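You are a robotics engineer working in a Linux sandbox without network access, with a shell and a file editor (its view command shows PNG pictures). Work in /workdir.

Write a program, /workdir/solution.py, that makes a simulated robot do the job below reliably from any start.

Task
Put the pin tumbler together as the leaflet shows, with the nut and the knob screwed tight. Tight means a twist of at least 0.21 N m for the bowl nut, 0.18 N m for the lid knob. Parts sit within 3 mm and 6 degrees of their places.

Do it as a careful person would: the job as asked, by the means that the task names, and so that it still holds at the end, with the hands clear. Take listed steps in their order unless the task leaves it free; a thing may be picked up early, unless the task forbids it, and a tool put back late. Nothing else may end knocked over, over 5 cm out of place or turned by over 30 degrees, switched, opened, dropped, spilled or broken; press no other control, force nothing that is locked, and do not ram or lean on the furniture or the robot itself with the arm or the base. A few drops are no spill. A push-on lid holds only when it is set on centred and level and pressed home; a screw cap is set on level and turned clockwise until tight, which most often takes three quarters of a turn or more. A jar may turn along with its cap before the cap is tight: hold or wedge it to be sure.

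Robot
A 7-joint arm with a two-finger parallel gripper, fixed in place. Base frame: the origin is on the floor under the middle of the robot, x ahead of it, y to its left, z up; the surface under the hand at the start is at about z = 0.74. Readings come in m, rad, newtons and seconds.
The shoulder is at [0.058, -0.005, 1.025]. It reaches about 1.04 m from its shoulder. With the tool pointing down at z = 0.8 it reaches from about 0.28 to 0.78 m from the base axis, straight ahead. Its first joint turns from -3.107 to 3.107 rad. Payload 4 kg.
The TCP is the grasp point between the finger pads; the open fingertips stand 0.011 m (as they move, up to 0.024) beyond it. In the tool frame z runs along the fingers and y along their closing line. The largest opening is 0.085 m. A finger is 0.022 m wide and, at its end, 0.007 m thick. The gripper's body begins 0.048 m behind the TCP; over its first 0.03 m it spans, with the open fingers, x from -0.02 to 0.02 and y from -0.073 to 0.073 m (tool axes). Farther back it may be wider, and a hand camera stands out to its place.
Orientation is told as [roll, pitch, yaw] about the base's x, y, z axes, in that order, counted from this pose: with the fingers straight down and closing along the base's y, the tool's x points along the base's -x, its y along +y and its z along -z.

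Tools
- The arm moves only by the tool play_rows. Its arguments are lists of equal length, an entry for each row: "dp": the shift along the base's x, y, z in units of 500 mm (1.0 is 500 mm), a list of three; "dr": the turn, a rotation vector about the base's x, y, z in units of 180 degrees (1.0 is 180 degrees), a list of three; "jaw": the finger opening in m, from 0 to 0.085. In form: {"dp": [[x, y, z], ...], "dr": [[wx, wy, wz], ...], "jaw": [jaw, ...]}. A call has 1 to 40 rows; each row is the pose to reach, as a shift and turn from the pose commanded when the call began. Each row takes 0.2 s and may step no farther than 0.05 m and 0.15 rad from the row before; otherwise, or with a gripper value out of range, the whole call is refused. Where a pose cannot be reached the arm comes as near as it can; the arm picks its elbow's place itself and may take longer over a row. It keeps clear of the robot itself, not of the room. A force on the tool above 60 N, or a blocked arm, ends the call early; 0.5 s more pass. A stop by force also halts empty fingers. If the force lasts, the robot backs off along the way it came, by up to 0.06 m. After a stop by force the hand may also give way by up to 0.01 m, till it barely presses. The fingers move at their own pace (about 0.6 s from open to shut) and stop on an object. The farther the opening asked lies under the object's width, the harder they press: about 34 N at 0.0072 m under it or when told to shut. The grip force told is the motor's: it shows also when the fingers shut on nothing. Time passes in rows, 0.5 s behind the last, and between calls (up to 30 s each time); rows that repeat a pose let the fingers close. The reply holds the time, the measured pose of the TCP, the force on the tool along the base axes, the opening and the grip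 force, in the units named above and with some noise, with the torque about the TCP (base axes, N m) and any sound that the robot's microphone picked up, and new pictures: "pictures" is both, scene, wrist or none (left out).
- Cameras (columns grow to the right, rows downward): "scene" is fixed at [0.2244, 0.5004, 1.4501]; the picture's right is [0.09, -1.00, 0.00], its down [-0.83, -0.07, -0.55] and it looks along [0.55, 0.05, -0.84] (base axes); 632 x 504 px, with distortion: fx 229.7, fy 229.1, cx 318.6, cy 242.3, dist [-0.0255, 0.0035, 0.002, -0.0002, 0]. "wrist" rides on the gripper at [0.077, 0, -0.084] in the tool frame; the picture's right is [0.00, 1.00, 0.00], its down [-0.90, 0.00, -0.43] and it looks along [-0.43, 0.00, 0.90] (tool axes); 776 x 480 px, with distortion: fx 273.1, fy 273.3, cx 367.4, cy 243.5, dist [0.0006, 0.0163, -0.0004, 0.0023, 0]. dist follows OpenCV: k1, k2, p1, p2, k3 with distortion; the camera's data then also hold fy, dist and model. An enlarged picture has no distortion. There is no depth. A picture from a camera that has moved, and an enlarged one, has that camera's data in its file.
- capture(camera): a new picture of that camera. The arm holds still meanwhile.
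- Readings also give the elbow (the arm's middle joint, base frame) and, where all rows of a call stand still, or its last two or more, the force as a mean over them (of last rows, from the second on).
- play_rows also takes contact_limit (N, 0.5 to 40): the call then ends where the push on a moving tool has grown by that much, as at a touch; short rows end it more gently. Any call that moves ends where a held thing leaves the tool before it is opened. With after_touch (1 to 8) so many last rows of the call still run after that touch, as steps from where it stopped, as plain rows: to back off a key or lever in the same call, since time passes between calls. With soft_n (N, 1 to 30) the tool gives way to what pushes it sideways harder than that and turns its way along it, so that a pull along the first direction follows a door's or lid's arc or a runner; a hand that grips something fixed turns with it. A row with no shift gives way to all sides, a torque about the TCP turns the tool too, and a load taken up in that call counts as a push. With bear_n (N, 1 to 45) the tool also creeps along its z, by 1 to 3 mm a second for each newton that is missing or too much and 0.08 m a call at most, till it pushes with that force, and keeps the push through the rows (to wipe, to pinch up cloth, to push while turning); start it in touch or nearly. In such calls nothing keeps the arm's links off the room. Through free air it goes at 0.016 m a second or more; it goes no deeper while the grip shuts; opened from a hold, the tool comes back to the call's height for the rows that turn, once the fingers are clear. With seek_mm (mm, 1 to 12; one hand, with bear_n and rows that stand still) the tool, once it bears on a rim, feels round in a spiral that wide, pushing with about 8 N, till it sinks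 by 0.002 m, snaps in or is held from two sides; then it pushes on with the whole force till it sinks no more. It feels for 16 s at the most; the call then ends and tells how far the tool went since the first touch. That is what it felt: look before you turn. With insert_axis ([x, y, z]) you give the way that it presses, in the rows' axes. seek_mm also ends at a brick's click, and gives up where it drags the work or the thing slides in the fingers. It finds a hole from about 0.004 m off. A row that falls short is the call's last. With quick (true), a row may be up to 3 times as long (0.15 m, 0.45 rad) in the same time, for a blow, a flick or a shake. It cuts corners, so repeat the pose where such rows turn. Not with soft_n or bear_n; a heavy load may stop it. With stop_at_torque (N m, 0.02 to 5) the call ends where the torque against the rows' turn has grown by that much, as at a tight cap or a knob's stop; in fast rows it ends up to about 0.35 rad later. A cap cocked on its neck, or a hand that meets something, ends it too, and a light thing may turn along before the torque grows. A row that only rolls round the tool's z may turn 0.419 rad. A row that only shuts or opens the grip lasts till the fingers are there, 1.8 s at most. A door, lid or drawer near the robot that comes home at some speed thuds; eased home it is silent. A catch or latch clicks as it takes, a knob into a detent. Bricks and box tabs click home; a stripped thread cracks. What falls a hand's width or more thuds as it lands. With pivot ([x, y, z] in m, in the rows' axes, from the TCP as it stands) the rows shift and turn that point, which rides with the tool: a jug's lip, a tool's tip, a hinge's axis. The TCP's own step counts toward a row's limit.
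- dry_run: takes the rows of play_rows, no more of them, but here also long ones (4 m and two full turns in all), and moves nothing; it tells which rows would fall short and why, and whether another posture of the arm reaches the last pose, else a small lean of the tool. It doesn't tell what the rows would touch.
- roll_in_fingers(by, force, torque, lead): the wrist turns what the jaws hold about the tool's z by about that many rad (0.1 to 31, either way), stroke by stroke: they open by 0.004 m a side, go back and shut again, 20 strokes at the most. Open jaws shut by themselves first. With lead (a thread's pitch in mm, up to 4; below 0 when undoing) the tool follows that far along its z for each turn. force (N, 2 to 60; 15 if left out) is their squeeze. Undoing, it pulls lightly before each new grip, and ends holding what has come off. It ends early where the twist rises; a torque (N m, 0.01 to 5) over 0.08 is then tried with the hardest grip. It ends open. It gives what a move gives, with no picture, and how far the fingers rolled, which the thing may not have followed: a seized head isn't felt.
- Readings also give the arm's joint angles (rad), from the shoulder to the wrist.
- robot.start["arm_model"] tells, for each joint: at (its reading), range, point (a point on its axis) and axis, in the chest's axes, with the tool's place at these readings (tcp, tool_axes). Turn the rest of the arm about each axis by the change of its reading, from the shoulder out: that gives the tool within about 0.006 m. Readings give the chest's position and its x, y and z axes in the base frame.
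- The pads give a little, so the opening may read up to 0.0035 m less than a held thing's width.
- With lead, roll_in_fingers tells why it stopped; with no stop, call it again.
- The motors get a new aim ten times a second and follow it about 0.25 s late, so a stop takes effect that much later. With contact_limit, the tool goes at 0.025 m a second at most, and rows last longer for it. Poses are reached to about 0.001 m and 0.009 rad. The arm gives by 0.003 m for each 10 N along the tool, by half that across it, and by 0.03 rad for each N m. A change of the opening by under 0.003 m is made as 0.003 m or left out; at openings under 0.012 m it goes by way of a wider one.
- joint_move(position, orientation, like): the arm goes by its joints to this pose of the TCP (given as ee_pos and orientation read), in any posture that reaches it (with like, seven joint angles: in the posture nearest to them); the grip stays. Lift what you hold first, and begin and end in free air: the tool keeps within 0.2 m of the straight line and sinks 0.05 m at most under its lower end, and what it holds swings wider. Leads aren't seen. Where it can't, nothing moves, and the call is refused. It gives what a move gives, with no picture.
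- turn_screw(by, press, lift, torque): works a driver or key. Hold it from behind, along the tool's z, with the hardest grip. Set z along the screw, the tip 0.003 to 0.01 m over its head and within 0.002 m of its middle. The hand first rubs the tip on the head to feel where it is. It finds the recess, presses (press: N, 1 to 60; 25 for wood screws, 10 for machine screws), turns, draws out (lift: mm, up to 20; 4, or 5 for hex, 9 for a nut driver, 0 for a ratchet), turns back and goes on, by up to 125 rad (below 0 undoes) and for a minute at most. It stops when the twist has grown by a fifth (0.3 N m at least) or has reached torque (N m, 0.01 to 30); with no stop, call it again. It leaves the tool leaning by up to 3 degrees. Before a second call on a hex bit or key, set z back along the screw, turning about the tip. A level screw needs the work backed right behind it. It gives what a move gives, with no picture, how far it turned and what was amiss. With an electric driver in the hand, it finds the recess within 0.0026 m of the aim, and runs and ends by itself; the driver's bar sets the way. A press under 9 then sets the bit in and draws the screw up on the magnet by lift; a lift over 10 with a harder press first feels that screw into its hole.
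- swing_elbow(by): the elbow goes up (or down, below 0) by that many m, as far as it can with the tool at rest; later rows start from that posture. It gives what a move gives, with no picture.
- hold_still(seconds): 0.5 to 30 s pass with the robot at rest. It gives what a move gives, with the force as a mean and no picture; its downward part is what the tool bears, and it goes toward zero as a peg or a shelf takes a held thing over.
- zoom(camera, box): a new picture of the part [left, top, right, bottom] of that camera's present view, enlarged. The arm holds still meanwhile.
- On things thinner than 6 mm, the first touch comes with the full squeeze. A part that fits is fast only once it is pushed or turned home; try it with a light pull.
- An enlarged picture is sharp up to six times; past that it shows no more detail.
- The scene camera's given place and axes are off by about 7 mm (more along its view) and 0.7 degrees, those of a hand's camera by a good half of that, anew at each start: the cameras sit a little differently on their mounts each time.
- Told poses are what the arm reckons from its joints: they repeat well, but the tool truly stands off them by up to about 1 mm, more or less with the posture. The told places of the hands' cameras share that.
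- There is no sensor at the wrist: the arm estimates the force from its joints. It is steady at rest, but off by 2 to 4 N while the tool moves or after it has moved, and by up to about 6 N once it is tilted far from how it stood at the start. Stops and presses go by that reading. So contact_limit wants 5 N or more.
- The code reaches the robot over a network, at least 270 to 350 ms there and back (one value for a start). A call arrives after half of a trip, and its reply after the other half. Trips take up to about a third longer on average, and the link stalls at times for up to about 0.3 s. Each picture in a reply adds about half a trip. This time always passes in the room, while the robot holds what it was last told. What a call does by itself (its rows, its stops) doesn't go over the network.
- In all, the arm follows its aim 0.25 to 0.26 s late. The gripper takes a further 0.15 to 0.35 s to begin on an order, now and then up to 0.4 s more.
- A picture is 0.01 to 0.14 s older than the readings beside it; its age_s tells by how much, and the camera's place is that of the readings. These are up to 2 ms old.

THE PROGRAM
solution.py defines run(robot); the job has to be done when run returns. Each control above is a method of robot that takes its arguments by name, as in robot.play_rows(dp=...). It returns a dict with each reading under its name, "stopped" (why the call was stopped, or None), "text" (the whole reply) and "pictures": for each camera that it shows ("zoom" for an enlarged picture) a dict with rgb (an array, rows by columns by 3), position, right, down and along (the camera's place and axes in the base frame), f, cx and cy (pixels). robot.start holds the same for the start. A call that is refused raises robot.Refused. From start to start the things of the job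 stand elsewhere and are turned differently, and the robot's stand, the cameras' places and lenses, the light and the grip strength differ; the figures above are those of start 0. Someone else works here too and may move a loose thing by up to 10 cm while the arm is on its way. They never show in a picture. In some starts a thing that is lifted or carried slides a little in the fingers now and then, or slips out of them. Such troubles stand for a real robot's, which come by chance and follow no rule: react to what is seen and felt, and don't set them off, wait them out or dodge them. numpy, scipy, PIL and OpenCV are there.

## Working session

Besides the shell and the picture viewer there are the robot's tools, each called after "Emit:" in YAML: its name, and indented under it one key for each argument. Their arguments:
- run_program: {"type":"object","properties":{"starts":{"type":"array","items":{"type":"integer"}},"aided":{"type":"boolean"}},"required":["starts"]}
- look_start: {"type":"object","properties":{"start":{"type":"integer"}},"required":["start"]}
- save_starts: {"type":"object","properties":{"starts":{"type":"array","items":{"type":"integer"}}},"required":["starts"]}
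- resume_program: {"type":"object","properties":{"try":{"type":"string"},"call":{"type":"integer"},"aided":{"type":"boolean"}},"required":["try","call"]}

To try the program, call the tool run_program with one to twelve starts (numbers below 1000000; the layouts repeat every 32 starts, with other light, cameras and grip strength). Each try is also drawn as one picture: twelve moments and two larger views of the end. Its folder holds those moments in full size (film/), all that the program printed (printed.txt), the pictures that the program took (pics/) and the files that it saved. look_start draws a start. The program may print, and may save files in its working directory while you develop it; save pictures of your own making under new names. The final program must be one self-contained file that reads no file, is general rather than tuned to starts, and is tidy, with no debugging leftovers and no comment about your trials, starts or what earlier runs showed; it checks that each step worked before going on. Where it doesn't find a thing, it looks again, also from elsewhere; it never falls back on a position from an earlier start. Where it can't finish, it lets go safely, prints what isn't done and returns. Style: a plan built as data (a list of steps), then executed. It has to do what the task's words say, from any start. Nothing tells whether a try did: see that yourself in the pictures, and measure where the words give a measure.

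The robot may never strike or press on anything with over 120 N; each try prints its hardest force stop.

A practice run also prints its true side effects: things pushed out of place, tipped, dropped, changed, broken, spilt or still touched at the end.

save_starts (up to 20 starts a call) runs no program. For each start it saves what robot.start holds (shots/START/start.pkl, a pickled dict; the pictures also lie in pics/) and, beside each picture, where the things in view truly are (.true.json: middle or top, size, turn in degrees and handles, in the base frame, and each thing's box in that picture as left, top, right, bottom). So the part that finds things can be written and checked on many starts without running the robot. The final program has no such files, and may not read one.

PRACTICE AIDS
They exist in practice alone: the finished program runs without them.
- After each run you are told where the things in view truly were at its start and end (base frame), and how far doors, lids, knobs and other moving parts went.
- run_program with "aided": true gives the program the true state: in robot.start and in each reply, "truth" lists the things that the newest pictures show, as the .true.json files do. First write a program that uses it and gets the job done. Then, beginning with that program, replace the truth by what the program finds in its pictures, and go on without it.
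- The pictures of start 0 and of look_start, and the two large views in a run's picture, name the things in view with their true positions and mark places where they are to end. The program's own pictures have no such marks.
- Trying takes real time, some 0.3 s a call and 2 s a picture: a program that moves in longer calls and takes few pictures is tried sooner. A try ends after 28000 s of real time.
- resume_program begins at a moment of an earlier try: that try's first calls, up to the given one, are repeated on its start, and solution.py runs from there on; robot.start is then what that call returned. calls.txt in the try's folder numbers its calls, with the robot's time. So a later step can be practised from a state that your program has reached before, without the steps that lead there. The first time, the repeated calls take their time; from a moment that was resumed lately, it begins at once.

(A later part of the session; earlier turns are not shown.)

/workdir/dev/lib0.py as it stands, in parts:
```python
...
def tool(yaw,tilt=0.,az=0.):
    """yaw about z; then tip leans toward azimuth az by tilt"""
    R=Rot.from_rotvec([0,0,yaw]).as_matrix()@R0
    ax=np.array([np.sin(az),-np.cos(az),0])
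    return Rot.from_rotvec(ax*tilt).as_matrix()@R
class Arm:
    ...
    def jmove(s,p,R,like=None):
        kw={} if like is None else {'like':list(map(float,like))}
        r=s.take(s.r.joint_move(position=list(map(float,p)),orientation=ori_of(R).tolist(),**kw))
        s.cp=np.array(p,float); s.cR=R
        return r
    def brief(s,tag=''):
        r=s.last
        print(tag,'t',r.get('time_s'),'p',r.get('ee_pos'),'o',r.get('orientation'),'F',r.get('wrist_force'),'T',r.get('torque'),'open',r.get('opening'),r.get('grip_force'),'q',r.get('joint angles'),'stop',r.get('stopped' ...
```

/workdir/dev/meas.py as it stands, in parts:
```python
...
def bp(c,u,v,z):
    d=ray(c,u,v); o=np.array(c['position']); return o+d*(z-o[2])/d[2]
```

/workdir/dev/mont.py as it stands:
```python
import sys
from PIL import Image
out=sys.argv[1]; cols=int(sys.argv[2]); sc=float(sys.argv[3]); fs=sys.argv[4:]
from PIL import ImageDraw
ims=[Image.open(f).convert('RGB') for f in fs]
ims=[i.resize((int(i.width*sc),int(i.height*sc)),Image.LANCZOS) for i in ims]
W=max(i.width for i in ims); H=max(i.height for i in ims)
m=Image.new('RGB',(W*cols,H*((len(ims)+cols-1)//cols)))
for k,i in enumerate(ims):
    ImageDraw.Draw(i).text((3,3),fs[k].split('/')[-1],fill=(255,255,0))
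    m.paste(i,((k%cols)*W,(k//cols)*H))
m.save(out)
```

View /workdir/runs/003_start0/film.png

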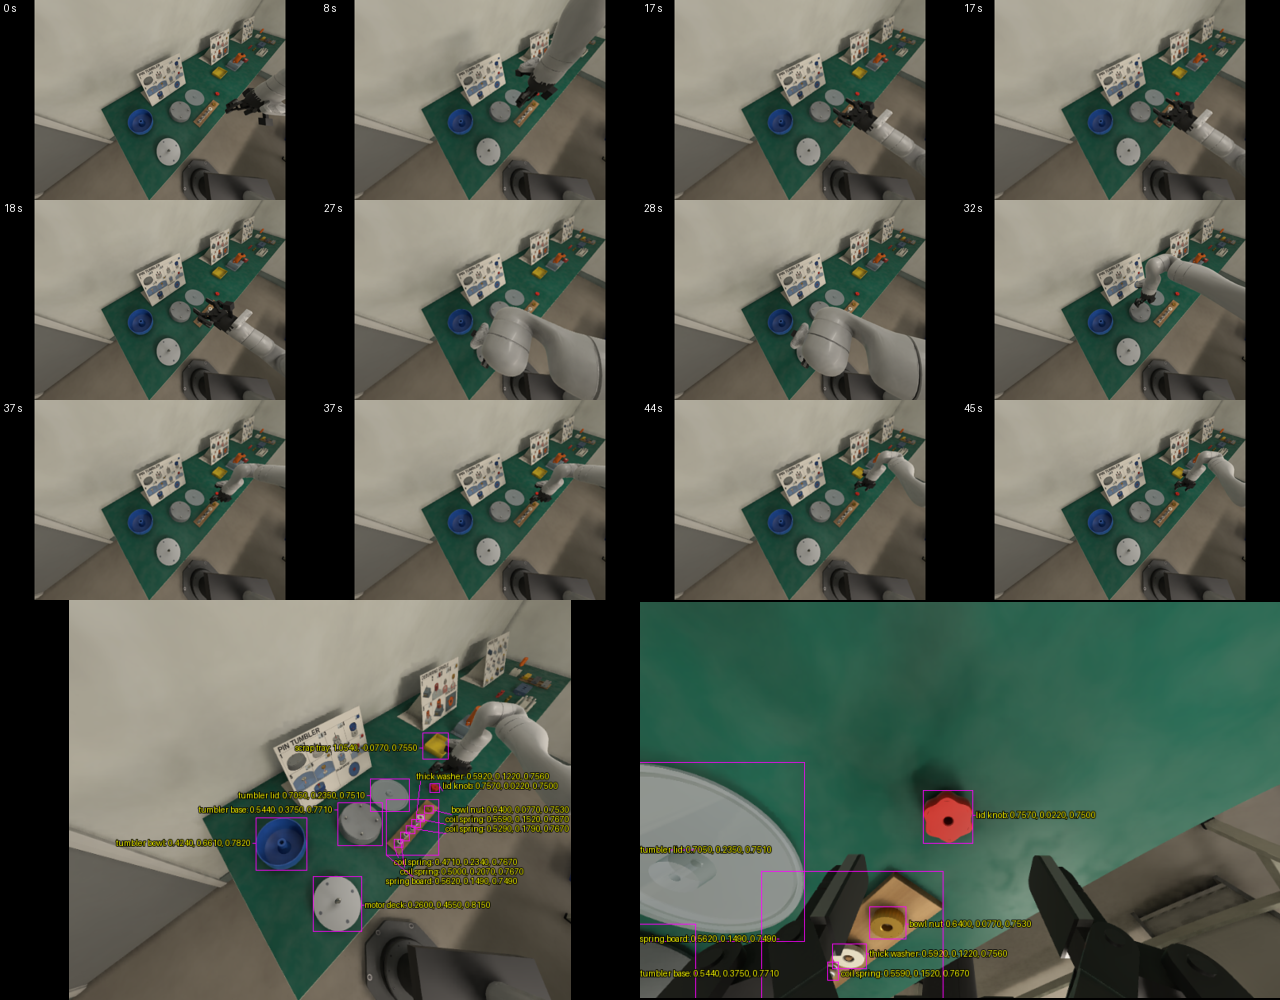

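```bash
cd /workdir; cat >> dev/lib0.py <<'EOF'
CAM_P=np.array([0.077,0,-0.084])
CAM_R=np.array([[0,1,0],[-0.9029,0,-0.4298],[-0.4298,0,0.9029]]).T
def zoom_on(a,c,r,h):
    Rc=a.R@CAM_R; pc=a.p+a.R@CAM_P
    t=np.linspace(0,2*np.pi,16)
    P=np.array([[c[0]+r*np.cos(k),c[1]+r*np.sin(k),z] for k in t for z in (c[2],c[2]+h)])
    X=(P-pc)@Rc; uv=X[:,:2]/X[:,2:]*273.1+[367.4,243.5]
    lo=np.maximum(uv.min(0)-8,0); hi=np.minimum(uv.max(0)+8,[776,480])
    return a.r.zoom(camera='wrist',box=[int(lo[0]),int(lo[1]),int(hi[0]),int(hi[1])])
def view(a,c,dist,psi,tilt,side=0.,off=0.15):
    az=np.arctan2(c[1],c[0]-0.06)
    R=tool(az-np.pi+psi,tilt,az+side)
    d=R@CAM_R@np.array([0,-off,1.]); d/=np.linalg.norm(d)
    p=np.array(c)-d*dist-R@CAM_P
    return p,R
EOF
cat > dev/e2.py <<'EOF'
def run(robot):
    a=Arm(robot)
    T={t['name']:t for t in robot.start['truth']}
    az=0.7
    a.jmove([0.45,0.32,1.05],tool(az-np.pi),[az,0.4,0,1.4,0,1.3,0])
    def go(c,r,h,dist,psi,tilt,side=0.):
        c=np.array(c,float)
        p,R=view(a,c+[0,0,h/2],dist,psi,tilt,side)
        az=np.arctan2(c[1],c[0]-0.06)
        try:
            a.jmove(p,R,[az,0.6,0,1.4,0,1.2,psi])
        except robot.Refused as e:
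            print('refused',p,e); return
        a.brief(str((c,psi,tilt)))
        zoom_on(a,c,r,h)
    base=[0.544,0.375,0.74]
    for psi,tilt,side in [(0,0,0),(1.6,0,0),(2.7,0,0),(2.7,0.5,0),(-1.6,0,0),(-2.7,0,0),(0,0.5,0),(0,1.0,0)]:
        go(base,0.09,0.065,0.25,psi,tilt,side)
    a.jmove([0.35,0.42,1.1],tool(az-np.pi),[az,0.4,0,1.4,0,1.3,0])
    deck=[0.26,0.455,0.74]
    for psi,tilt,side in [(0,0,0),(1.6,0,0),(2.7,0,0),(-1.6,0,0),(-1.57,0.7,1.57+3.14),(1.57,0.7,1.57+3.14),(1.57,0.7,1.57),(-1.57,0.7,1.57)]:
        go(deck,0.08,0.155,0.30,psi,tilt,side)
    a.jmove([0.35,0.42,1.1],tool(az-np.pi),[az,0.4,0,1.4,0,1.3,0])
    bowl=[0.424,0.661,0.74]
    for psi,tilt,side in [(0,0.2,0),(0,0.6,0),(2.7,0.3,0),(2.7,0.6,0)]:
        go(bowl,0.09,0.085,0.27,psi,tilt,side)
    a.jmove([0.45,0.32,1.05],tool(az-np.pi),[az,0.4,0,1.4,0,1.3,0])
    for c,r,h in [([0.705,0.235,0.74],0.09,0.022),([0.757,0.022,0.74],0.02,0.02),([0.616,0.1,0.74],0.055,0.02),([0.515,0.193,0.74],0.05,0.05)]:
        for psi,tilt,side in [(0,0.1,0),(2.7,0.2,0),(2.7,0.7,0)]:
            go(c,r,h,0.24,psi,tilt,side)
EOF
cat dev/lib0.py dev/e2.py > solution.py
```

```text
(no output)
```

Emit:
run_program:
  starts: [0]
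  aided: true

```text
start 0: the program ran to its end; ended at 213 s after 66 calls; force stops 0; side effects: none; picture: runs/004_start0/film.png
truly, at the start (base frame, m): coil spring middle [0.471, 0.234, 0.767], turned -43.0 degrees; coil spring middle [0.5, 0.207, 0.767], turned -43.0 degrees; coil spring middle [0.529, 0.179, 0.767], turned -43.0 degrees; coil spring middle [0.559, 0.152, 0.767], turned -43.0 degrees; motor deck middle [0.26, 0.455, 0.815], turned -10.0 degrees; tumbler bowl middle [0.424, 0.661, 0.782], turned -6.0 degrees; thick washer middle [0.592, 0.122, 0.756], turned -43.0 degrees; tumbler lid middle [0.705, 0.235, 0.751], turned -47.0 degrees; bowl nut middle [0.64, 0.077, 0.753], turned -43.0 degrees; lid knob middle [0.757, 0.022, 0.75], turned 5.0 degrees; spring board middle [0.562, 0.149, 0.749], turned -43.0 degrees; tumbler base middle [0.544, 0.375, 0.771], turned -45.0 degrees
truly, at the end (base frame, m): coil spring middle [0.471, 0.234, 0.767], turned -43.0 degrees; coil spring middle [0.5, 0.207, 0.767], turned -43.0 degrees; coil spring middle [0.529, 0.179, 0.767], turned -43.0 degrees; coil spring middle [0.559, 0.152, 0.767], turned -43.0 degrees; motor deck middle [0.26, 0.455, 0.815], turned -10.0 degrees; tumbler bowl middle [0.424, 0.661, 0.782], turned -6.0 degrees; thick washer middle [0.592, 0.122, 0.756], turned -43.0 degrees; tumbler lid middle [0.705, 0.235, 0.751], turned -47.0 degrees; bowl nut middle [0.64, 0.077, 0.753], turned -43.0 degrees; lid knob middle [0.757, 0.022, 0.75], turned 5.0 degrees; spring board middle [0.562, 0.149, 0.749], turned -43.0 degrees; tumbler base middle [0.544, 0.375, 0.771], turned -45.0 degrees
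0.705, 0.235, 0.74 ]), 0, 0.1) t 138.2 p [0.685, 0.2279, 0.8952] o [-0.002, 0.096, -2.789] F [0.0, 1.3, -1.0] T [-0.01, -0.1, 0.02] open 0.0851 0.1 q [0.501, 0.92, 0.391, 0.934, -0.337, 1.243, 0.178] stop None
(array([0.705, 0.235, 0.74 ]), 2.7, 0.2) t 146.6 p [0.6846, 0.2243, 0.8956] o [0.089, -0.184, -0.101] F [0.0, 1.1, -0.8] T [-0.14, -0.11, -0.09] open 0.0851 0.0 q [0.218, 0.84, -0.265, 1.112, 0.239, 1.012, 2.564] stop None
(array([0.705, 0.235, 0.74 ]), 2.7, 0.7) t 151.6 p [0.623, 0.2022, 0.8664] o [0.344, -0.621, -0.204] F [2.2, 2.6, -1.3] T [-0.25, 0.01, -0.21] open 0.0851 0.1 q [0.405, 0.597, 0.089, 2.004, 0.311, -0.162, 2.374] stop None
(array([0.757, 0.022, 0.74 ]), 0, 0.1) t 159.4 p [0.7355, 0.0214, 0.8941] o [-0.004, 0.098, -3.108] F [1.3, 0.6, -0.1] T [0.07, 0.16, -0.21] open 0.0851 0.0 q [0.136, 0.944, 0.297, 0.867, -0.262, 1.262, 0.133] stop None
(array([0.757, 0.022, 0.74 ]), 2.7, 0.2) t 167.8 p [0.7346, 0.0184, 0.8938] o [0.085, -0.182, -0.42] F [-0.6, 1.0, 0.3] T [-0.01, -0.2, 0.06] open 0.0851 0.1 q [-0.126, 0.883, -0.347, 1.045, 0.318, 1.058, 2.524] stop None
(array([0.757, 0.022, 0.74 ]), 2.7, 0.7) t 172.8 p [0.6682, 0.0164, 0.8657] o [0.346, -0.62, -0.522] F [1.8, 2.3, -0.7] T [-0.44, 0.14, -0.26] open 0.0851 0.0 q [0.094, 0.613, 0.103, 1.969, 0.412, -0.148, 2.271] stop None
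(array([0.616, 0.1  , 0.74 ]), 0, 0.1) t 180.6 p [0.5947, 0.0959, 0.8944] o [0.003, 0.101, -2.964] F [-0.5, 0.6, -0.2] T [0.12, -0.12, -0.06] open 0.0851 0.1 q [0.314, 0.621, 0.223, 1.51, -0.164, 0.925, 0.133] stop None
(array([0.616, 0.1  , 0.74 ]), 2.7, 0.2) t 188.7 p [0.5944, 0.0928, 0.8939] o [0.085, -0.18, -0.271] F [0.2, 2.6, -0.2] T [-0.42, 0.0, 0.01] open 0.0851 0.0 q [-0.103, 0.613, -0.429, 1.613, 0.36, 0.789, 2.416] stop None
(array([0.616, 0.1  , 0.74 ]), 2.7, 0.7) t 193.7 p [0.5296, 0.0811, 0.8659] o [0.347, -0.621, -0.374] F [2.4, 2.7, -1.0] T [-0.33, 0.03, -0.27] open 0.0851 0.0 q [0.293, 0.452, 0.173, 2.393, 0.22, -0.41, 2.482] stop None
(array([0.515, 0.193, 0.74 ]), 0, 0.1) t 202.8 p [0.4956, 0.1844, 0.9091] o [0.0, 0.103, -2.737] F [0.2, -0.3, -0.9] T [0.21, -0.06, -0.15] open 0.0851 0.0 q [0.197, 0.482, -0.29, 1.731, 0.185, 0.85, -0.159] stop None
(array([0.515, 0.193, 0.74 ]), 2.7, 0.2) t 212.0 p [0.4954, 0.1814, 0.9089] o [0.086, -0.178, -0.047] F [0.7, 0.5, -0.1] T [-0.12, -0.06, -0.03] open 0.0851 0.1 q [0.11, 0.443, -0.387, 1.834, 0.265, 0.71, 2.468] stop None
refused [0.43437675 0.15549039 0.88051908] it found no way there; nothing moved
```

```bash
cd /workdir; d=$(ls -d runs/* | tail -1); echo $d; cut -c1-260 $d/printed.txt; ls $d/pics/*zoom.png | wc -l; python3 dev/mont.py pics/a.png 3 0.8 $(ls $d/pics/*zoom.png | sed -n 1,12p); python3 dev/mont.py pics/b.png 3 0.8 $(ls $d/pics/*zoom.png | sed -n 13,24p); python3 dev/mont.py pics/c.png 3 0.8 $(ls $d/pics/*zoom.png | sed -n 25,36p)
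```

```text
runs/004_start0
(array([0.544, 0.375, 0.74 ]), 0, 0) t 9.5 p [0.5412, 0.3722, 0.9277] o [0.004, -0.005, -2.478] F [-0.1, 0.6, -0.2] T [-0.06, 0.03, 0.04] open 0.0851 0.0 q [0.695, 0.81, 0.084, 1.011, -0.059, 1.33, 0.04] stop None
(array([0.544, 0.375, 0.74 ]), 1.6, 0) t 15.9 p [0.5466, 0.3718, 0.9275] o [0.0, 0.0, -0.886] F [0.2, 1.1, 1.1] T [0.03, -0.08, -0.01] open 0.0851 0.1 q [0.757, 0.822, 0.251, 1.0, -0.188, 1.34, 1.714] stop None
(array([0.544, 0.375, 0.74 ]), 2.7, 0) t 19.8 p [0.5484, 0.3758, 0.9272] o [0.002, 0.002, 0.217] F [-0.2, 0.4, 1.2] T [-0.04, -0.12, -0.07] open 0.0851 0.1 q [0.487, 0.867, -0.408, 0.962, 0.312, 1.365, 2.532] stop None
(array([0.544, 0.375, 0.74 ]), 2.7, 0.5) t 24.3 p [0.489, 0.3298, 0.9105] o [0.229, -0.45, 0.166] F [0.6, 1.8, 0.5] T [-0.33, 0.16, -0.17] open 0.0851 0.1 q [0.321, 0.473, -0.452, 1.936, 0.688, 0.333, 2.079] stop None
(array([0.544, 0.375, 0.74 ]), -1.6, 0) t 36.1 p [0.5411, 0.3784, 0.9271] o [0.0, 0.005, 2.201] F [-0.2, 0.7, 1.8] T [0.15, -0.26, -0.02] open 0.0851 0.1 q [0.771, 0.82, 0.241, 1.004, -0.175, 1.335, -1.504] stop None
(array([0.544, 0.375, 0.74 ]), -2.7, 0) t 40.6 p [0.546, 0.379, 0.9277] o [0.002, 0.0, 1.1] F [1.0, 0.7, 0.5] T [-0.01, 0.02, 0.02] open 0.0851 0.1 q [0.834, 0.845, 0.419, 0.981, -0.318, 1.372, -2.524] stop None
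(array([0.544, 0.375, 0.74 ]), 0, 0.5) t 47.2 p [0.4822, 0.3272, 0.9068] o [0.0, 0.496, -2.485] F [1.4, 0.5, -0.4] T [0.05, 0.13, 0.0] open 0.0851 0.0 q [0.283, 0.482, -0.513, 1.953, 0.787, 0.349, -0.724] stop None
refused [0.43898002 0.29363122 0.85278767] it found no way there; nothing moved
(array([0.26 , 0.455, 0.74 ]), 0, 0) t 54.5 p [0.2634, 0.464, 1.0208] o [0.002, 0.0, -1.983] F [0.7, 0.2, -0.3] T [0.15, -0.04, 0.08] open 0.0851 0.1 q [1.133, 0.494, -0.04, 1.285, 0.021, 1.363, -0.014] stop None
(array([0.26 , 0.455, 0.74 ]), 1.6, 0) t 60.5 p [0.2505, 0.4591, 1.0204] o [0.004, 0.0, -0.389] F [-0.2, -0.2, -0.6] T [0.09, 0.03, -0.05] open 0.0851 0.0 q [1.148, 0.469, -0.045, 1.328, 0.021, 1.342, 1.56] stop None
(array([0.26 , 0.455, 0.74 ]), 2.7, 0) t 65.2 p [0.2527, 0.4483, 1.0207] o [0.004, -0.002, 0.714] F [-0.9, 0.6, 0.8] T [-0.1, -0.23, 0.03] open 0.0851 0.0 q [1.086, 0.452, -0.119, 1.36, 0.049, 1.33, 2.651] stop None
(array([0.26 , 0.455, 0.74 ]), -1.6, 0) t 78.9 p [0.2697, 0.4501, 1.0205] o [0.0, 0.0, 2.698] F [0.5, 1.7, 1.4] T [-0.32, -0.02, -0.04] open 0.0851 0.1 q [1.152, 0.468, 0.031, 1.328, -0.016, 1.346, -1.562] stop None
(array([0.26 , 0.455, 0.74 ]), -1.57, 0.7) t 82.2 p [0.1475, 0.5048, 0.9794] o [0.001, 0.703, 2.726] F [1.1, 1.7, -0.5] T [-0.35, 0.12, -0.04] open 0.0851 0.0 q [1.77, 0.785, 0.084, 1.131, 0.527, 1.625, -2.194] stop None
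(array([0.26 , 0.455, 0.74 ]), 1.57, 0.7) t 92.8 p [0.1329, 0.5109, 0.9666] o [0.004, -0.704, -0.42] F [1.5, 1.8, -1.0] T [-0.34, 0.03, -0.16] open 0.0851 0.1 q [1.834, 0.82, 0.173, 1.11, 0.464, 1.609, 0.955] stop None
(array([0.26 , 0.455, 0.74 ]), 1.57, 0.7) t 97.8 p [0.3722, 0.4053, 0.9795] o [0.005, 0.702, -0.414] F [-1.7, -1.8, 2.1] T [0.14, -0.43, -0.23] open 0.0851 0.2 q [0.538, 0.784, -0.082, 1.141, -0.529, 1.616, 2.204] stop None
(array([0.26 , 0.455, 0.74 ]), -1.57, 0.7) t 108.2 p [0.3865, 0.3991, 0.9662] o [-0.005, -0.7, 2.735] F [0.1, -2.1, 2.1] T [0.29, -0.28, -0.25] open 0.0851 0.1 q [0.56, 0.815, 0.007, 1.114, -0.565, 1.644, -0.88] stop None
(array([0.424, 0.661, 0.74 ]), 0, 0.2) t 114.0 p [0.4084, 0.6324, 0.9537] o [-0.003, 0.197, -2.073] F [-0.1, 0.8, 0.0] T [0.04, -0.19, -0.07] open 0.0851 0.1 q [1.14, 0.97, 0.276, 0.628, -0.248, 1.365, 0.091] stop None
(array([0.424, 0.661, 0.74 ]), 0, 0.6) t 118.2 p [0.3775, 0.5764, 0.9269] o [0.0, 0.599, -2.074] F [0.4, 2.0, -1.0] T [-0.09, -0.03, -0.05] open 0.0851 0.0 q [1.372, 0.618, 0.478, 1.651, -0.757, 0.408, 0.639] stop None
(array([0.424, 0.661, 0.74 ]), 2.7, 0.3) t 125.2 p [0.3975, 0.6154, 0.9487] o [0.131, -0.267, 0.604] F [1.2, 0.8, 0.2] T [-0.16, 0.09, -0.13] open 0.0851 0.1 q [0.937, 0.834, -0.311, 0.977, 0.276, 1.066, 2.55] stop None
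(array([0.424, 0.661, 0.74 ]), 2.7, 0.6) t 128.6 p [0.3753, 0.5734, 0.9254] o [0.286, -0.539, 0.548] F [1.4, 1.0, 0.3] T [-0.17, 0.1, 0.24] open 0.0851 0.0 q [0.778, 0.637, -0.452, 1.644, 0.763, 0.384, 2.061] stop None
(array([0.705, 0.235, 0.74 ]), 0, 0.1) t 138.2 p [0.685, 0.2279, 0.8952] o [-0.002, 0.096, -2.789] F [0.0, 1.3, -1.0] T [-0.01, -0.1, 0.02] open 0.0851 0.1 q [0.501, 0.92, 0.391, 0.934, -0.337, 1.243, 0.178] stop None
(array([0.705, 0.235, 0.74 ]), 2.7, 0.2) t 146.6 p [0.6846, 0.2243, 0.8956] o [0.089, -0.184, -0.101] F [0.0, 1.1, -0.8] T [-0.14, -0.11, -0.09] open 0.0851 0.0 q [0.218, 0.84, -0.265, 1.112, 0.239, 1.012, 2.564] stop None
(array([0.705, 0.235, 0.74 ]), 2.7, 0.7) t 151.6 p [0.623, 0.2022, 0.8664] o [0.344, -0.621, -0.204] F [2.2, 2.6, -1.3] T [-0.25, 0.01, -0.21] open 0.0851 0.1 q [0.405, 0.597, 0.089, 2.004, 0.311, -0.162, 2.374] stop None
(array([0.757, 0.022, 0.74 ]), 0, 0.1) t 159.4 p [0.7355, 0.0214, 0.8941] o [-0.004, 0.098, -3.108] F [1.3, 0.6, -0.1] T [0.07, 0.16, -0.21] open 0.0851 0.0 q [0.136, 0.944, 0.297, 0.867, -0.262, 1.262, 0.133] stop None
(array([0.757, 0.022, 0.74 ]), 2.7, 0.2) t 167.8 p [0.7346, 0.0184, 0.8938] o [0.085, -0.182, -0.42] F [-0.6, 1.0, 0.3] T [-0.01, -0.2, 0.06] open 0.0851 0.1 q [-0.126, 0.883, -0.347, 1.045, 0.318, 1.058, 2.524] stop None
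(array([0.757, 0.022, 0.74 ]), 2.7, 0.7) t 172.8 p [0.6682, 0.0164, 0.8657] o [0.346, -0.62, -0.522] F [1.8, 2.3, -0.7] T [-0.44, 0.14, -0.26] open 0.0851 0.0 q [0.094, 0.613, 0.103, 1.969, 0.412, -0.148, 2.271] stop None
(array([0.616, 0.1  , 0.74 ]), 0, 0.1) t 180.6 p [0.5947, 0.0959, 0.8944] o [0.003, 0.101, -2.964] F [-0.5, 0.6, -0.2] T [0.12, -0.12, -0.06] open 0.0851 0.1 q [0.314, 0.621, 0.223, 1.51, -0.164, 0.925, 0.133] stop None
(array([0.616, 0.1  , 0.74 ]), 2.7, 0.2) t 188.7 p [0.5944, 0.0928, 0.8939] o [0.085, -0.18, -0.271] F [0.2, 2.6, -0.2] T [-0.42, 0.0, 0.01] open 0.0851 0.0 q [-0.103, 0.613, -0.429, 1.613, 0.36, 0.789, 2.416] stop None
(array([0.616, 0.1  , 0.74 ]), 2.7, 0.7) t 193.7 p [0.5296, 0.0811, 0.8659] o [0.347, -0.621, -0.374] F [2.4, 2.7, -1.0] T [-0.33, 0.03, -0.27] open 0.0851 0.0 q [0.293, 0.452, 0.173, 2.393, 0.22, -0.41, 2.482] stop None
(array([0.515, 0.193, 0.74 ]), 0, 0.1) t 202.8 p [0.4956, 0.1844, 0.9091] o [0.0, 0.103, -2.737] F [0.2, -0.3, -0.9] T [0.21, -0.06, -0.15] open 0.0851 0.0 q [0.197, 0.482, -0.29, 1.731, 0.185, 0.85, -0.159] stop None
(array([0.515, 0.193, 0.74 ]), 2.7, 0.2) t 212.0 p [0.4954, 0.1814, 0.9089] o [0.086, -0.178, -0.047] F [0.7, 0.5, -0.1] T [-0.12, -0.06, -0.03] open 0.0851 0.1 q [0.11, 0.443, -0.387, 1.834, 0.265, 0.71, 2.468] stop None
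refused [0.43437675 0.15549039 0.88051908] it found no way there; nothing moved
30
```

View /workdir/pics/a.png

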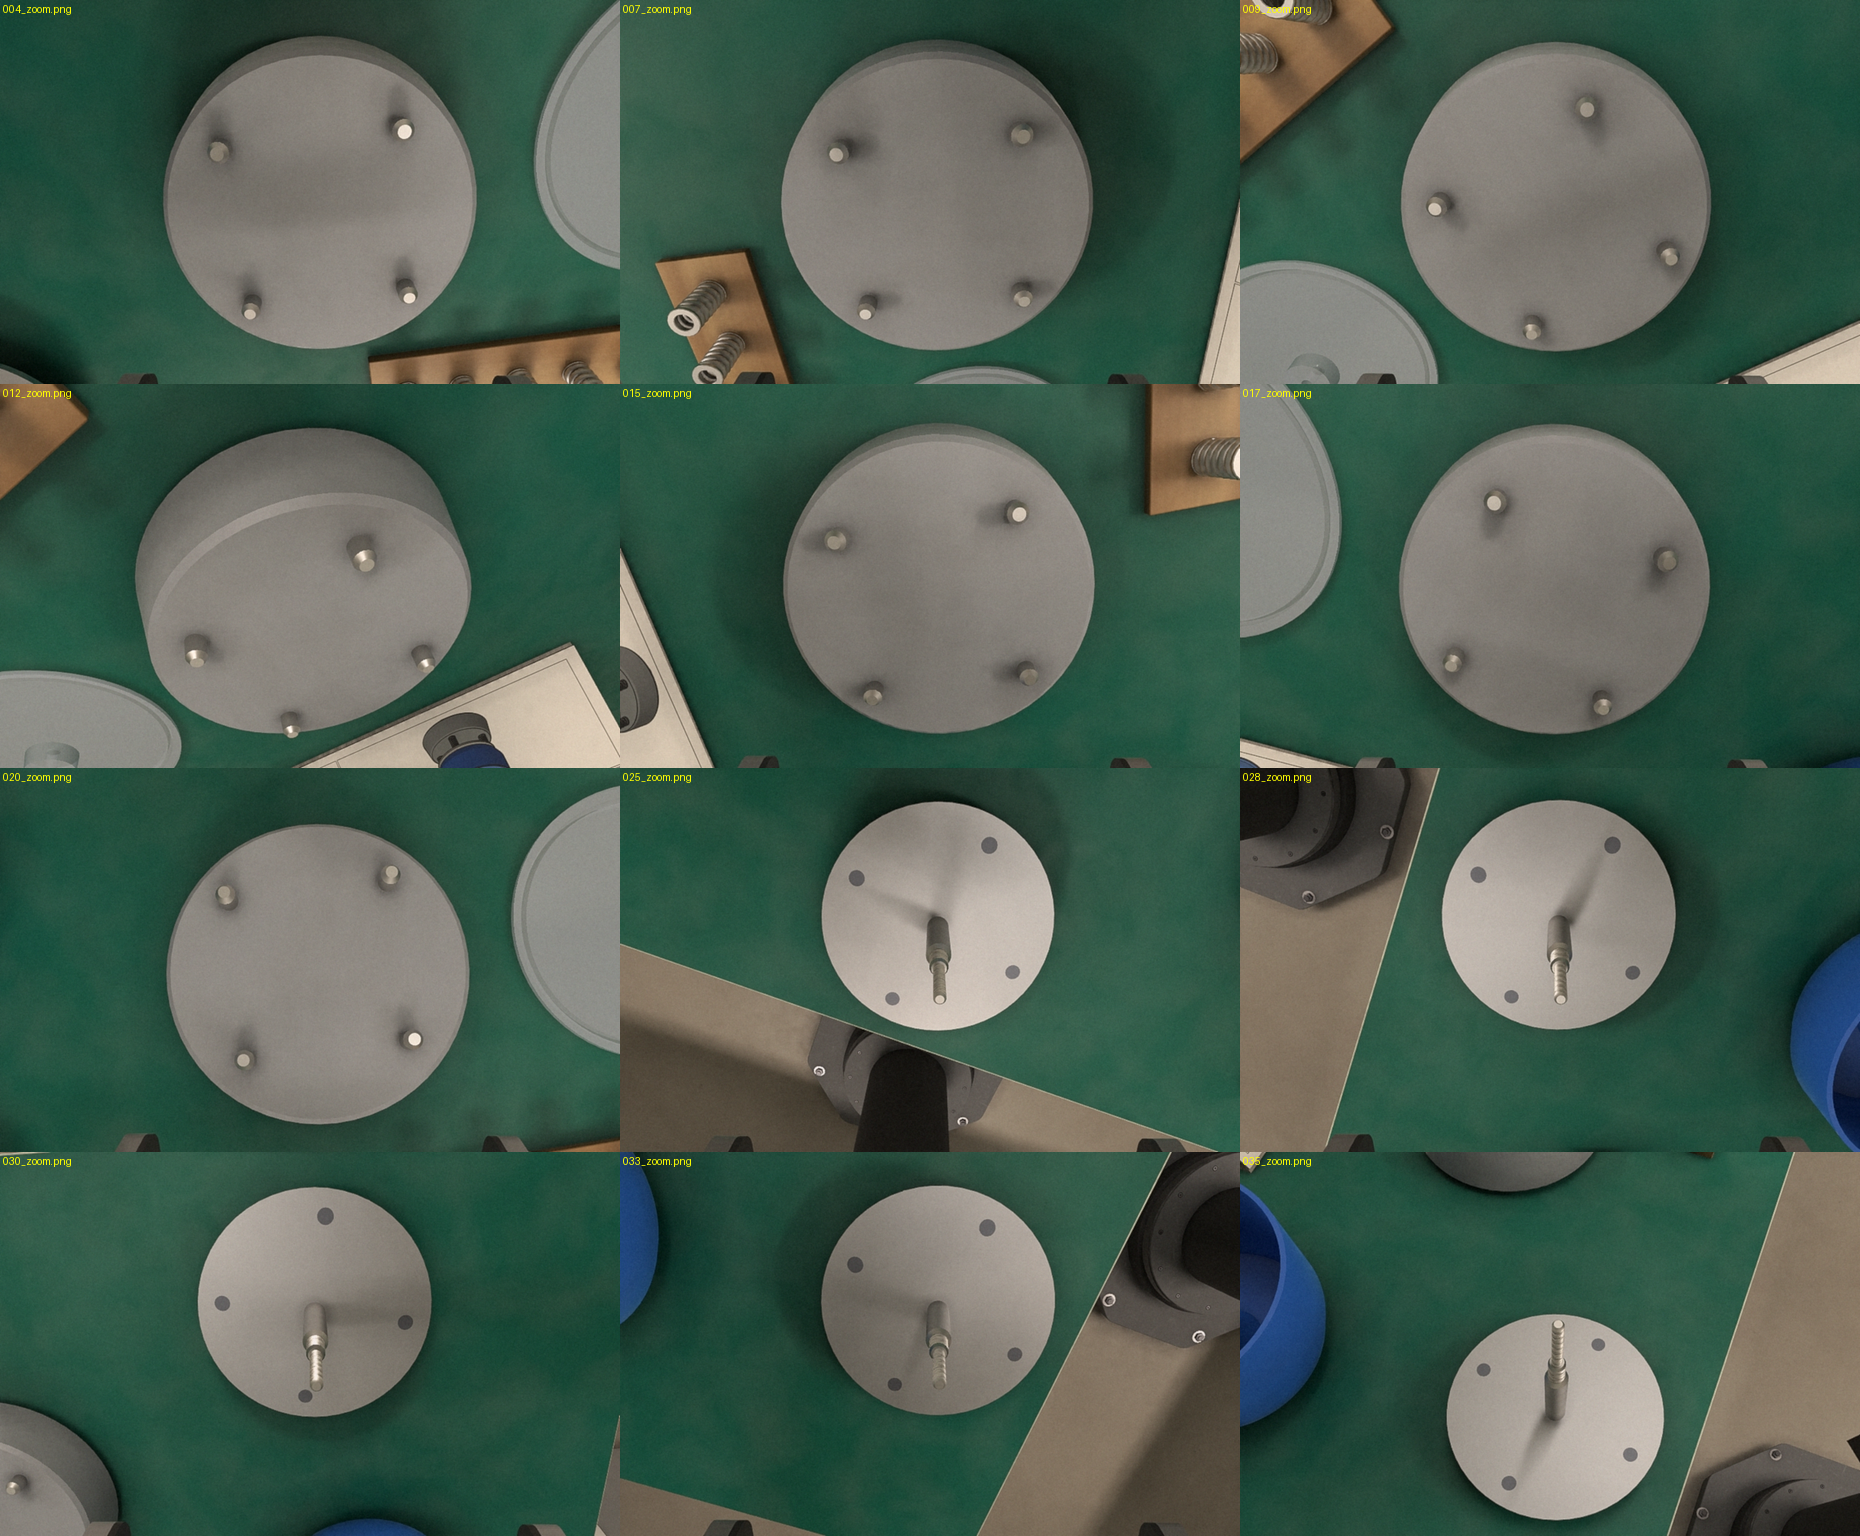

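View /workdir/pics/b.png

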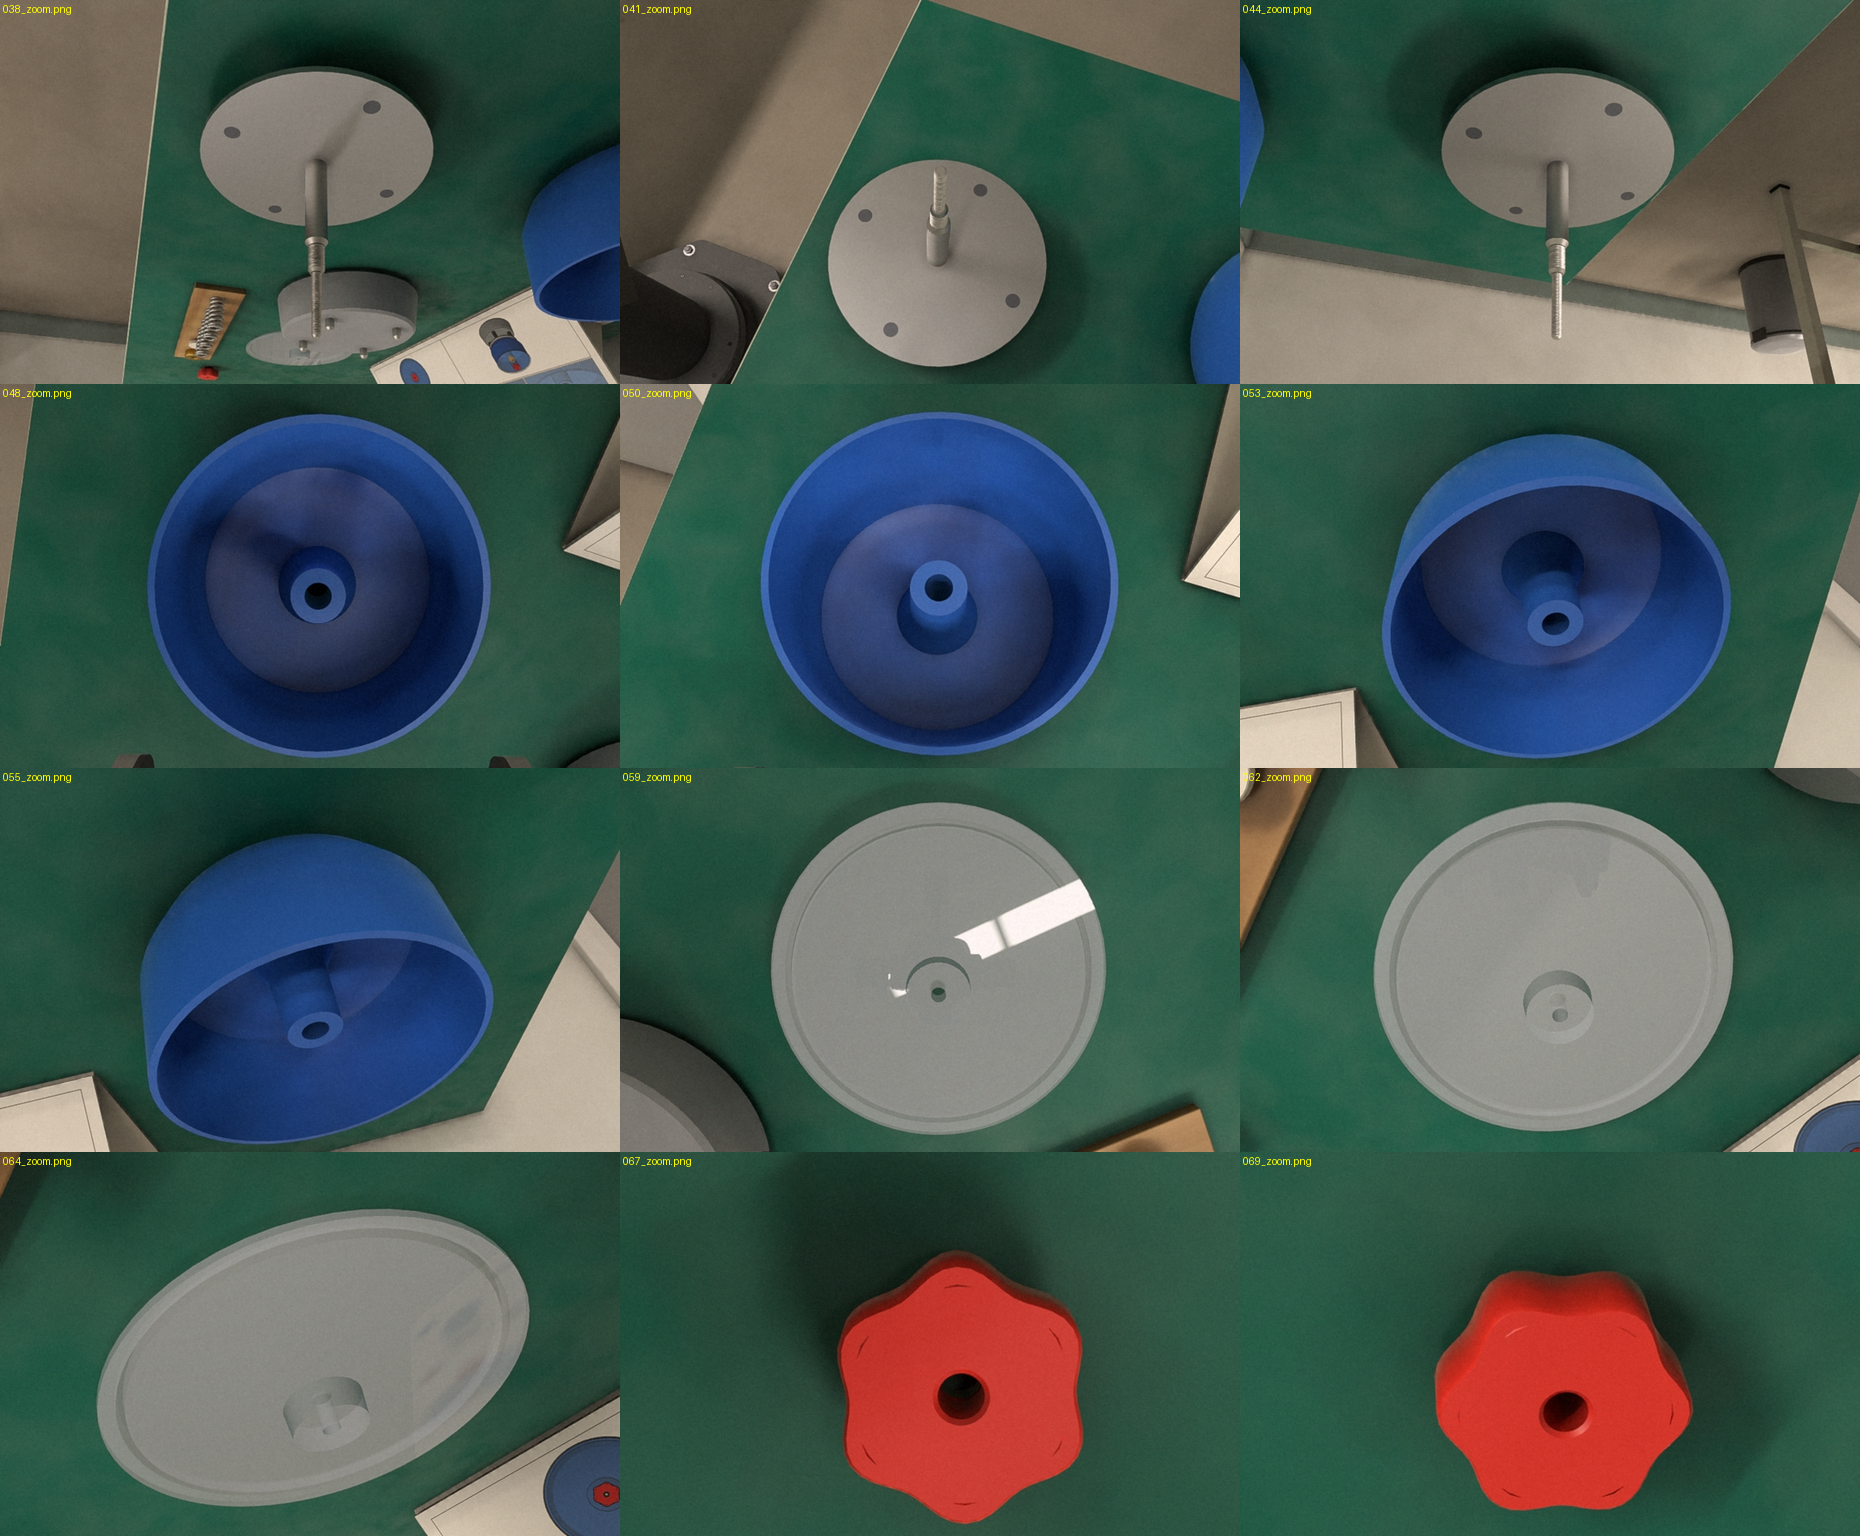

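View /workdir/pics/c.png

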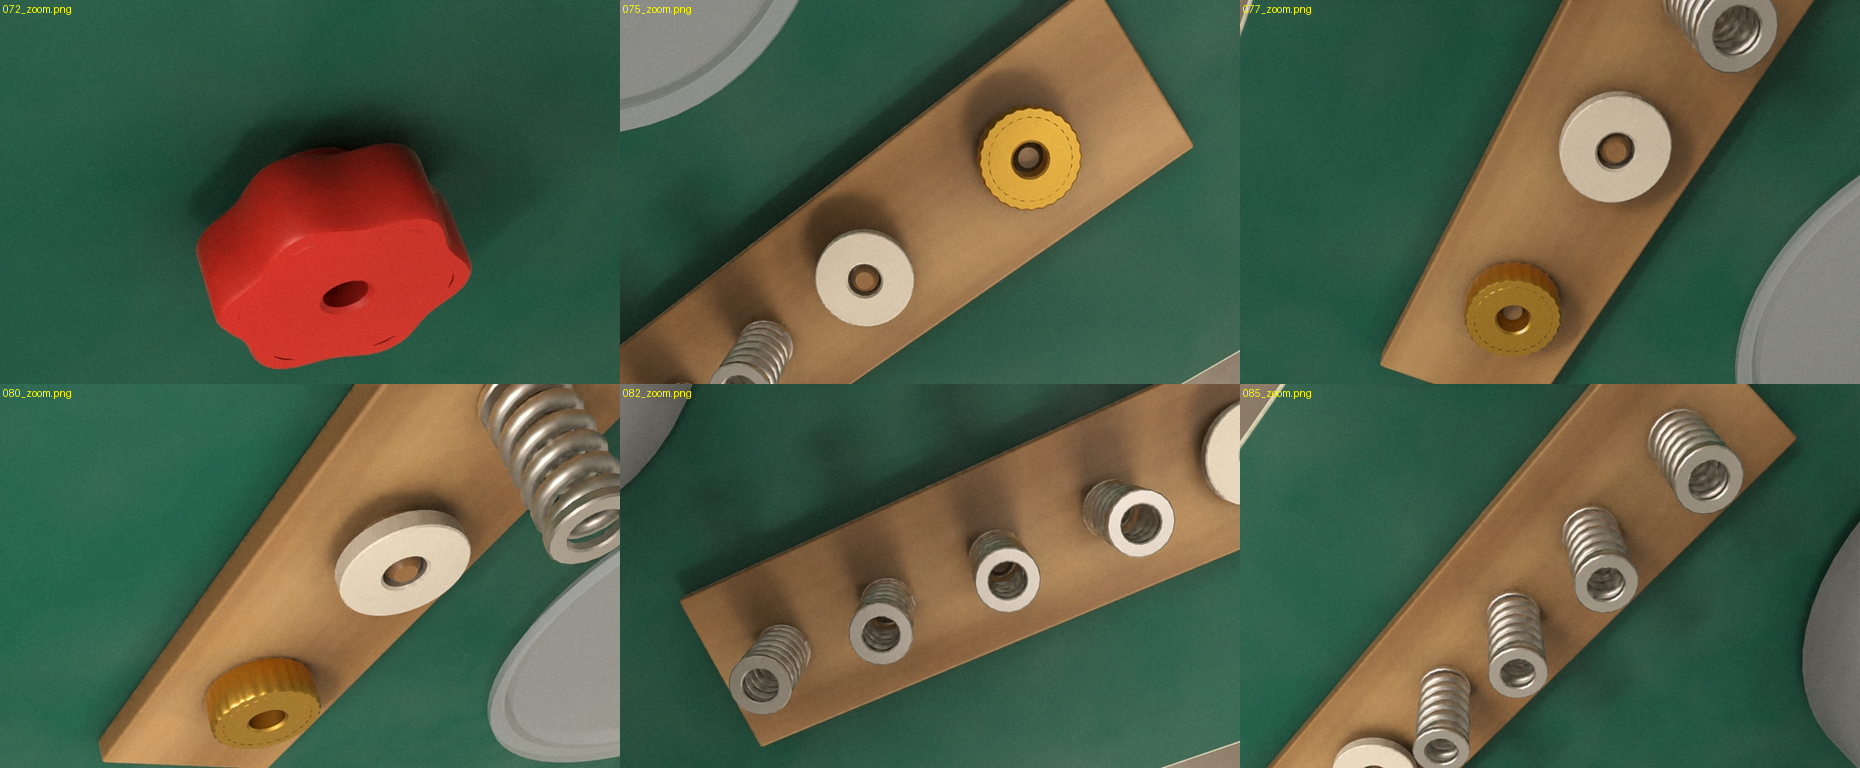

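```bash
cd /workdir; cat > dev/fit0.py <<'EOF'
import json,glob,numpy as np,cv2
from PIL import Image
from scipy.spatial.transform import Rotation as Rot
from scipy.optimize import least_squares
from scipy.ndimage import map_coordinates
np.set_printoptions(precision=4,suppress=True,linewidth=160)
class V:
    def __init__(s,f):
        s.name=f; c=json.load(open(f.replace('.png','.json'))); s.c=c
        s.rgb=np.array(Image.open(f).convert('RGB'))
        s.img=cv2.GaussianBlur(s.rgb.astype(np.float32),(0,0),0.8)
        s.p=np.array(c['position']); R=np.array([c['right'],c['down'],c['along']]).T
        u,_,vt=np.linalg.svd(R); s.R=u@vt; s.f=c['f']; s.cx=c['cx']; s.cy=c['cy']
    def pose(s,cal): return s.p+s.R@cal[:3], s.R@Rot.from_rotvec(cal[3:6]).as_matrix()
    def proj(s,P,cal):
        p,R=s.pose(cal); X=(P-p)@R
        return X[...,:2]/X[...,2:]*s.f+[s.cx,s.cy]
    def ray(s,uv,cal):
        p,R=s.pose(cal); return p,R@np.array([(uv[0]-s.cx)/s.f,(uv[1]-s.cy)/s.f,1])
    def bp(s,uv,z,cal):
        p,d=s.ray(uv,cal); return p+d*(z-p[2])/d[2]
def circ(c,r,t): return np.array(c)+r*np.c_[np.cos(t),np.sin(t),0*t]
def snap(v,uv,nr,L):
    s=np.arange(-L,L+.01,.5)
    pts=uv[:,None]+nr[:,None]*s[None,:,None]
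    pr=np.stack([map_coordinates(v.img[...,k],[pts[...,1],pts[...,0]],order=1,mode='nearest') for k in range(3)],-1)
    g=np.linalg.norm(pr[:,2:]-pr[:,:-2],axis=-1); s=s[1:-1]
    k=np.clip(np.argmax(g*np.exp(-.5*(s/L)**2),1),1,len(s)-2); i=np.arange(len(k))
    a,b,c=g[i,k-1],g[i,k],g[i,k+1]
    off=s[k]+.25*(a-c)/np.minimum(a-2*b+c,-1e-3)
    ok=(b>=a)&(b>=c)&(b>2.5)&(uv>3).all(1)&(uv[:,0]<v.rgb.shape[1]-3)&(uv[:,1]<v.rgb.shape[0]-3)
    return uv+nr*off[:,None],ok
def fit(views,model,x0,sig,Ls):
    """model(x,view)-> cal, list of (centre,r,t)"""
    x=np.array(x0,float); x0=x.copy(); sig=np.array(sig)
    def pts(x,v,ts=None,dt=0):
        cal,cs=model(x,v)
        return v.proj(np.vstack([circ(c,r,(t if ts is None else ts[i])+dt) for i,(c,r,t) in enumerate(cs)]),cal)
    for L in Ls:
        obs=[]
        for v in views:
            ts=[c[2] for c in model(x,v)[1]]
            uv=pts(x,v); d=pts(x,v,None,1e-3)-uv; d/=np.linalg.norm(d,axis=1)[:,None]; nr=d[:,::-1]*[1,-1]
            q,ok=snap(v,uv,nr,L); obs.append((ts,q,nr,ok))
        def res(x): return np.concatenate([((pts(x,v,ts)-q)*nr).sum(1)[ok] for v,(ts,q,nr,ok) in zip(views,obs)]+[(x-x0)/sig])
        x=least_squares(res,x,x_scale=sig,loss='soft_l1' if L>4 else 'cauchy',f_scale=max(.5,L/8),max_nfev=15).x
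    for v,(ts,q,nr,ok) in zip(views,obs):
        e=((pts(x,v,ts)-q)*nr).sum(1)[ok]; print(v.name[-12:],ok.mean().round(2),np.median(abs(e)).round(2),(abs(e)<1).mean().round(2),end=' | ')
    print()
    return x
def draw(views,model,x,out,cols=3,sc=.8):
    ims=[]
    for v in views:
        im=cv2.resize(v.rgb,None,fx=2,fy=2); cal,cs=model(x,v)
        for c,r,t in cs:
            for p in v.proj(circ(c,r,t),cal): cv2.circle(im,(int(p[0]*2+.5),int(p[1]*2+.5)),2,(255,0,255),-1)
        ims.append(cv2.resize(im,None,fx=sc/2,fy=sc/2,interpolation=cv2.INTER_AREA))
    while len(ims)%cols: ims.append(ims[0]*0)
    Image.fromarray(np.vstack([np.hstack(ims[i:i+cols]) for i in range(0,len(ims),cols)])).save(out)
def T(n): return np.arange(n)*2*np.pi/n
EOF
cat > dev/g1.py <<'EOF'
import sys; sys.path.insert(0,'dev')
from fit0 import *
fs=sorted(glob.glob('runs/004_start0/pics/*zoom.png')); vs=[V(f) for f in fs]
dv=vs[7:15]
def deck(x,v,dots=True):
    c=x[6:9]; cs=[(c,x[10],T(90))]
    if dots: cs+=[(c+x[11]*np.array([np.cos(x[9]+k*np.pi/2),np.sin(x[9]+k*np.pi/2),0]),x[12],T(16)) for k in range(4)]
    return x[:6],cs
x0=[0]*6+[.26,.455,.765,np.radians(35),.075,.06,.005]
sig=[.01]*3+[.02]*3+[.01]*3+[.1]+[1e-5,.002,.002]
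x=fit(dv,lambda x,v:deck(x,v,False),x0,sig,[40,25,12,6])
x=fit(dv,deck,x,sig[:10]+[.002]*3,[6,4,3])
print(x*1000); np.save('dev/x_deck.npy',x)
draw(dv,deck,x,'pics/a.png')
EOF
python3 dev/g1.py
```

```text
025_zoom.png 0.97 0.16 1.0 | 028_zoom.png 0.97 0.09 1.0 | 030_zoom.png 0.99 0.19 1.0 | 033_zoom.png 0.98 0.29 1.0 | 035_zoom.png 1.0 0.11 1.0 | 038_zoom.png 0.98 0.16 0.98 | 041_zoom.png 0.97 0.09 1.0 | 044_zoom.png 0.98 0.24 0.99 | 
025_zoom.png 0.96 0.11 1.0 | 028_zoom.png 0.94 0.07 1.0 | 030_zoom.png 0.94 0.15 1.0 | 033_zoom.png 0.97 0.23 1.0 | 035_zoom.png 0.94 0.09 1.0 | 038_zoom.png 0.92 0.11 0.99 | 041_zoom.png 0.95 0.08 1.0 | 044_zoom.png 0.89 0.24 0.99 | 
[ -2.5468  -5.7219   3.6669   1.0712  -0.5622  -4.0411 260.2153 454.4431 772.7455 609.1699  74.6833  59.0992   4.8872]
```

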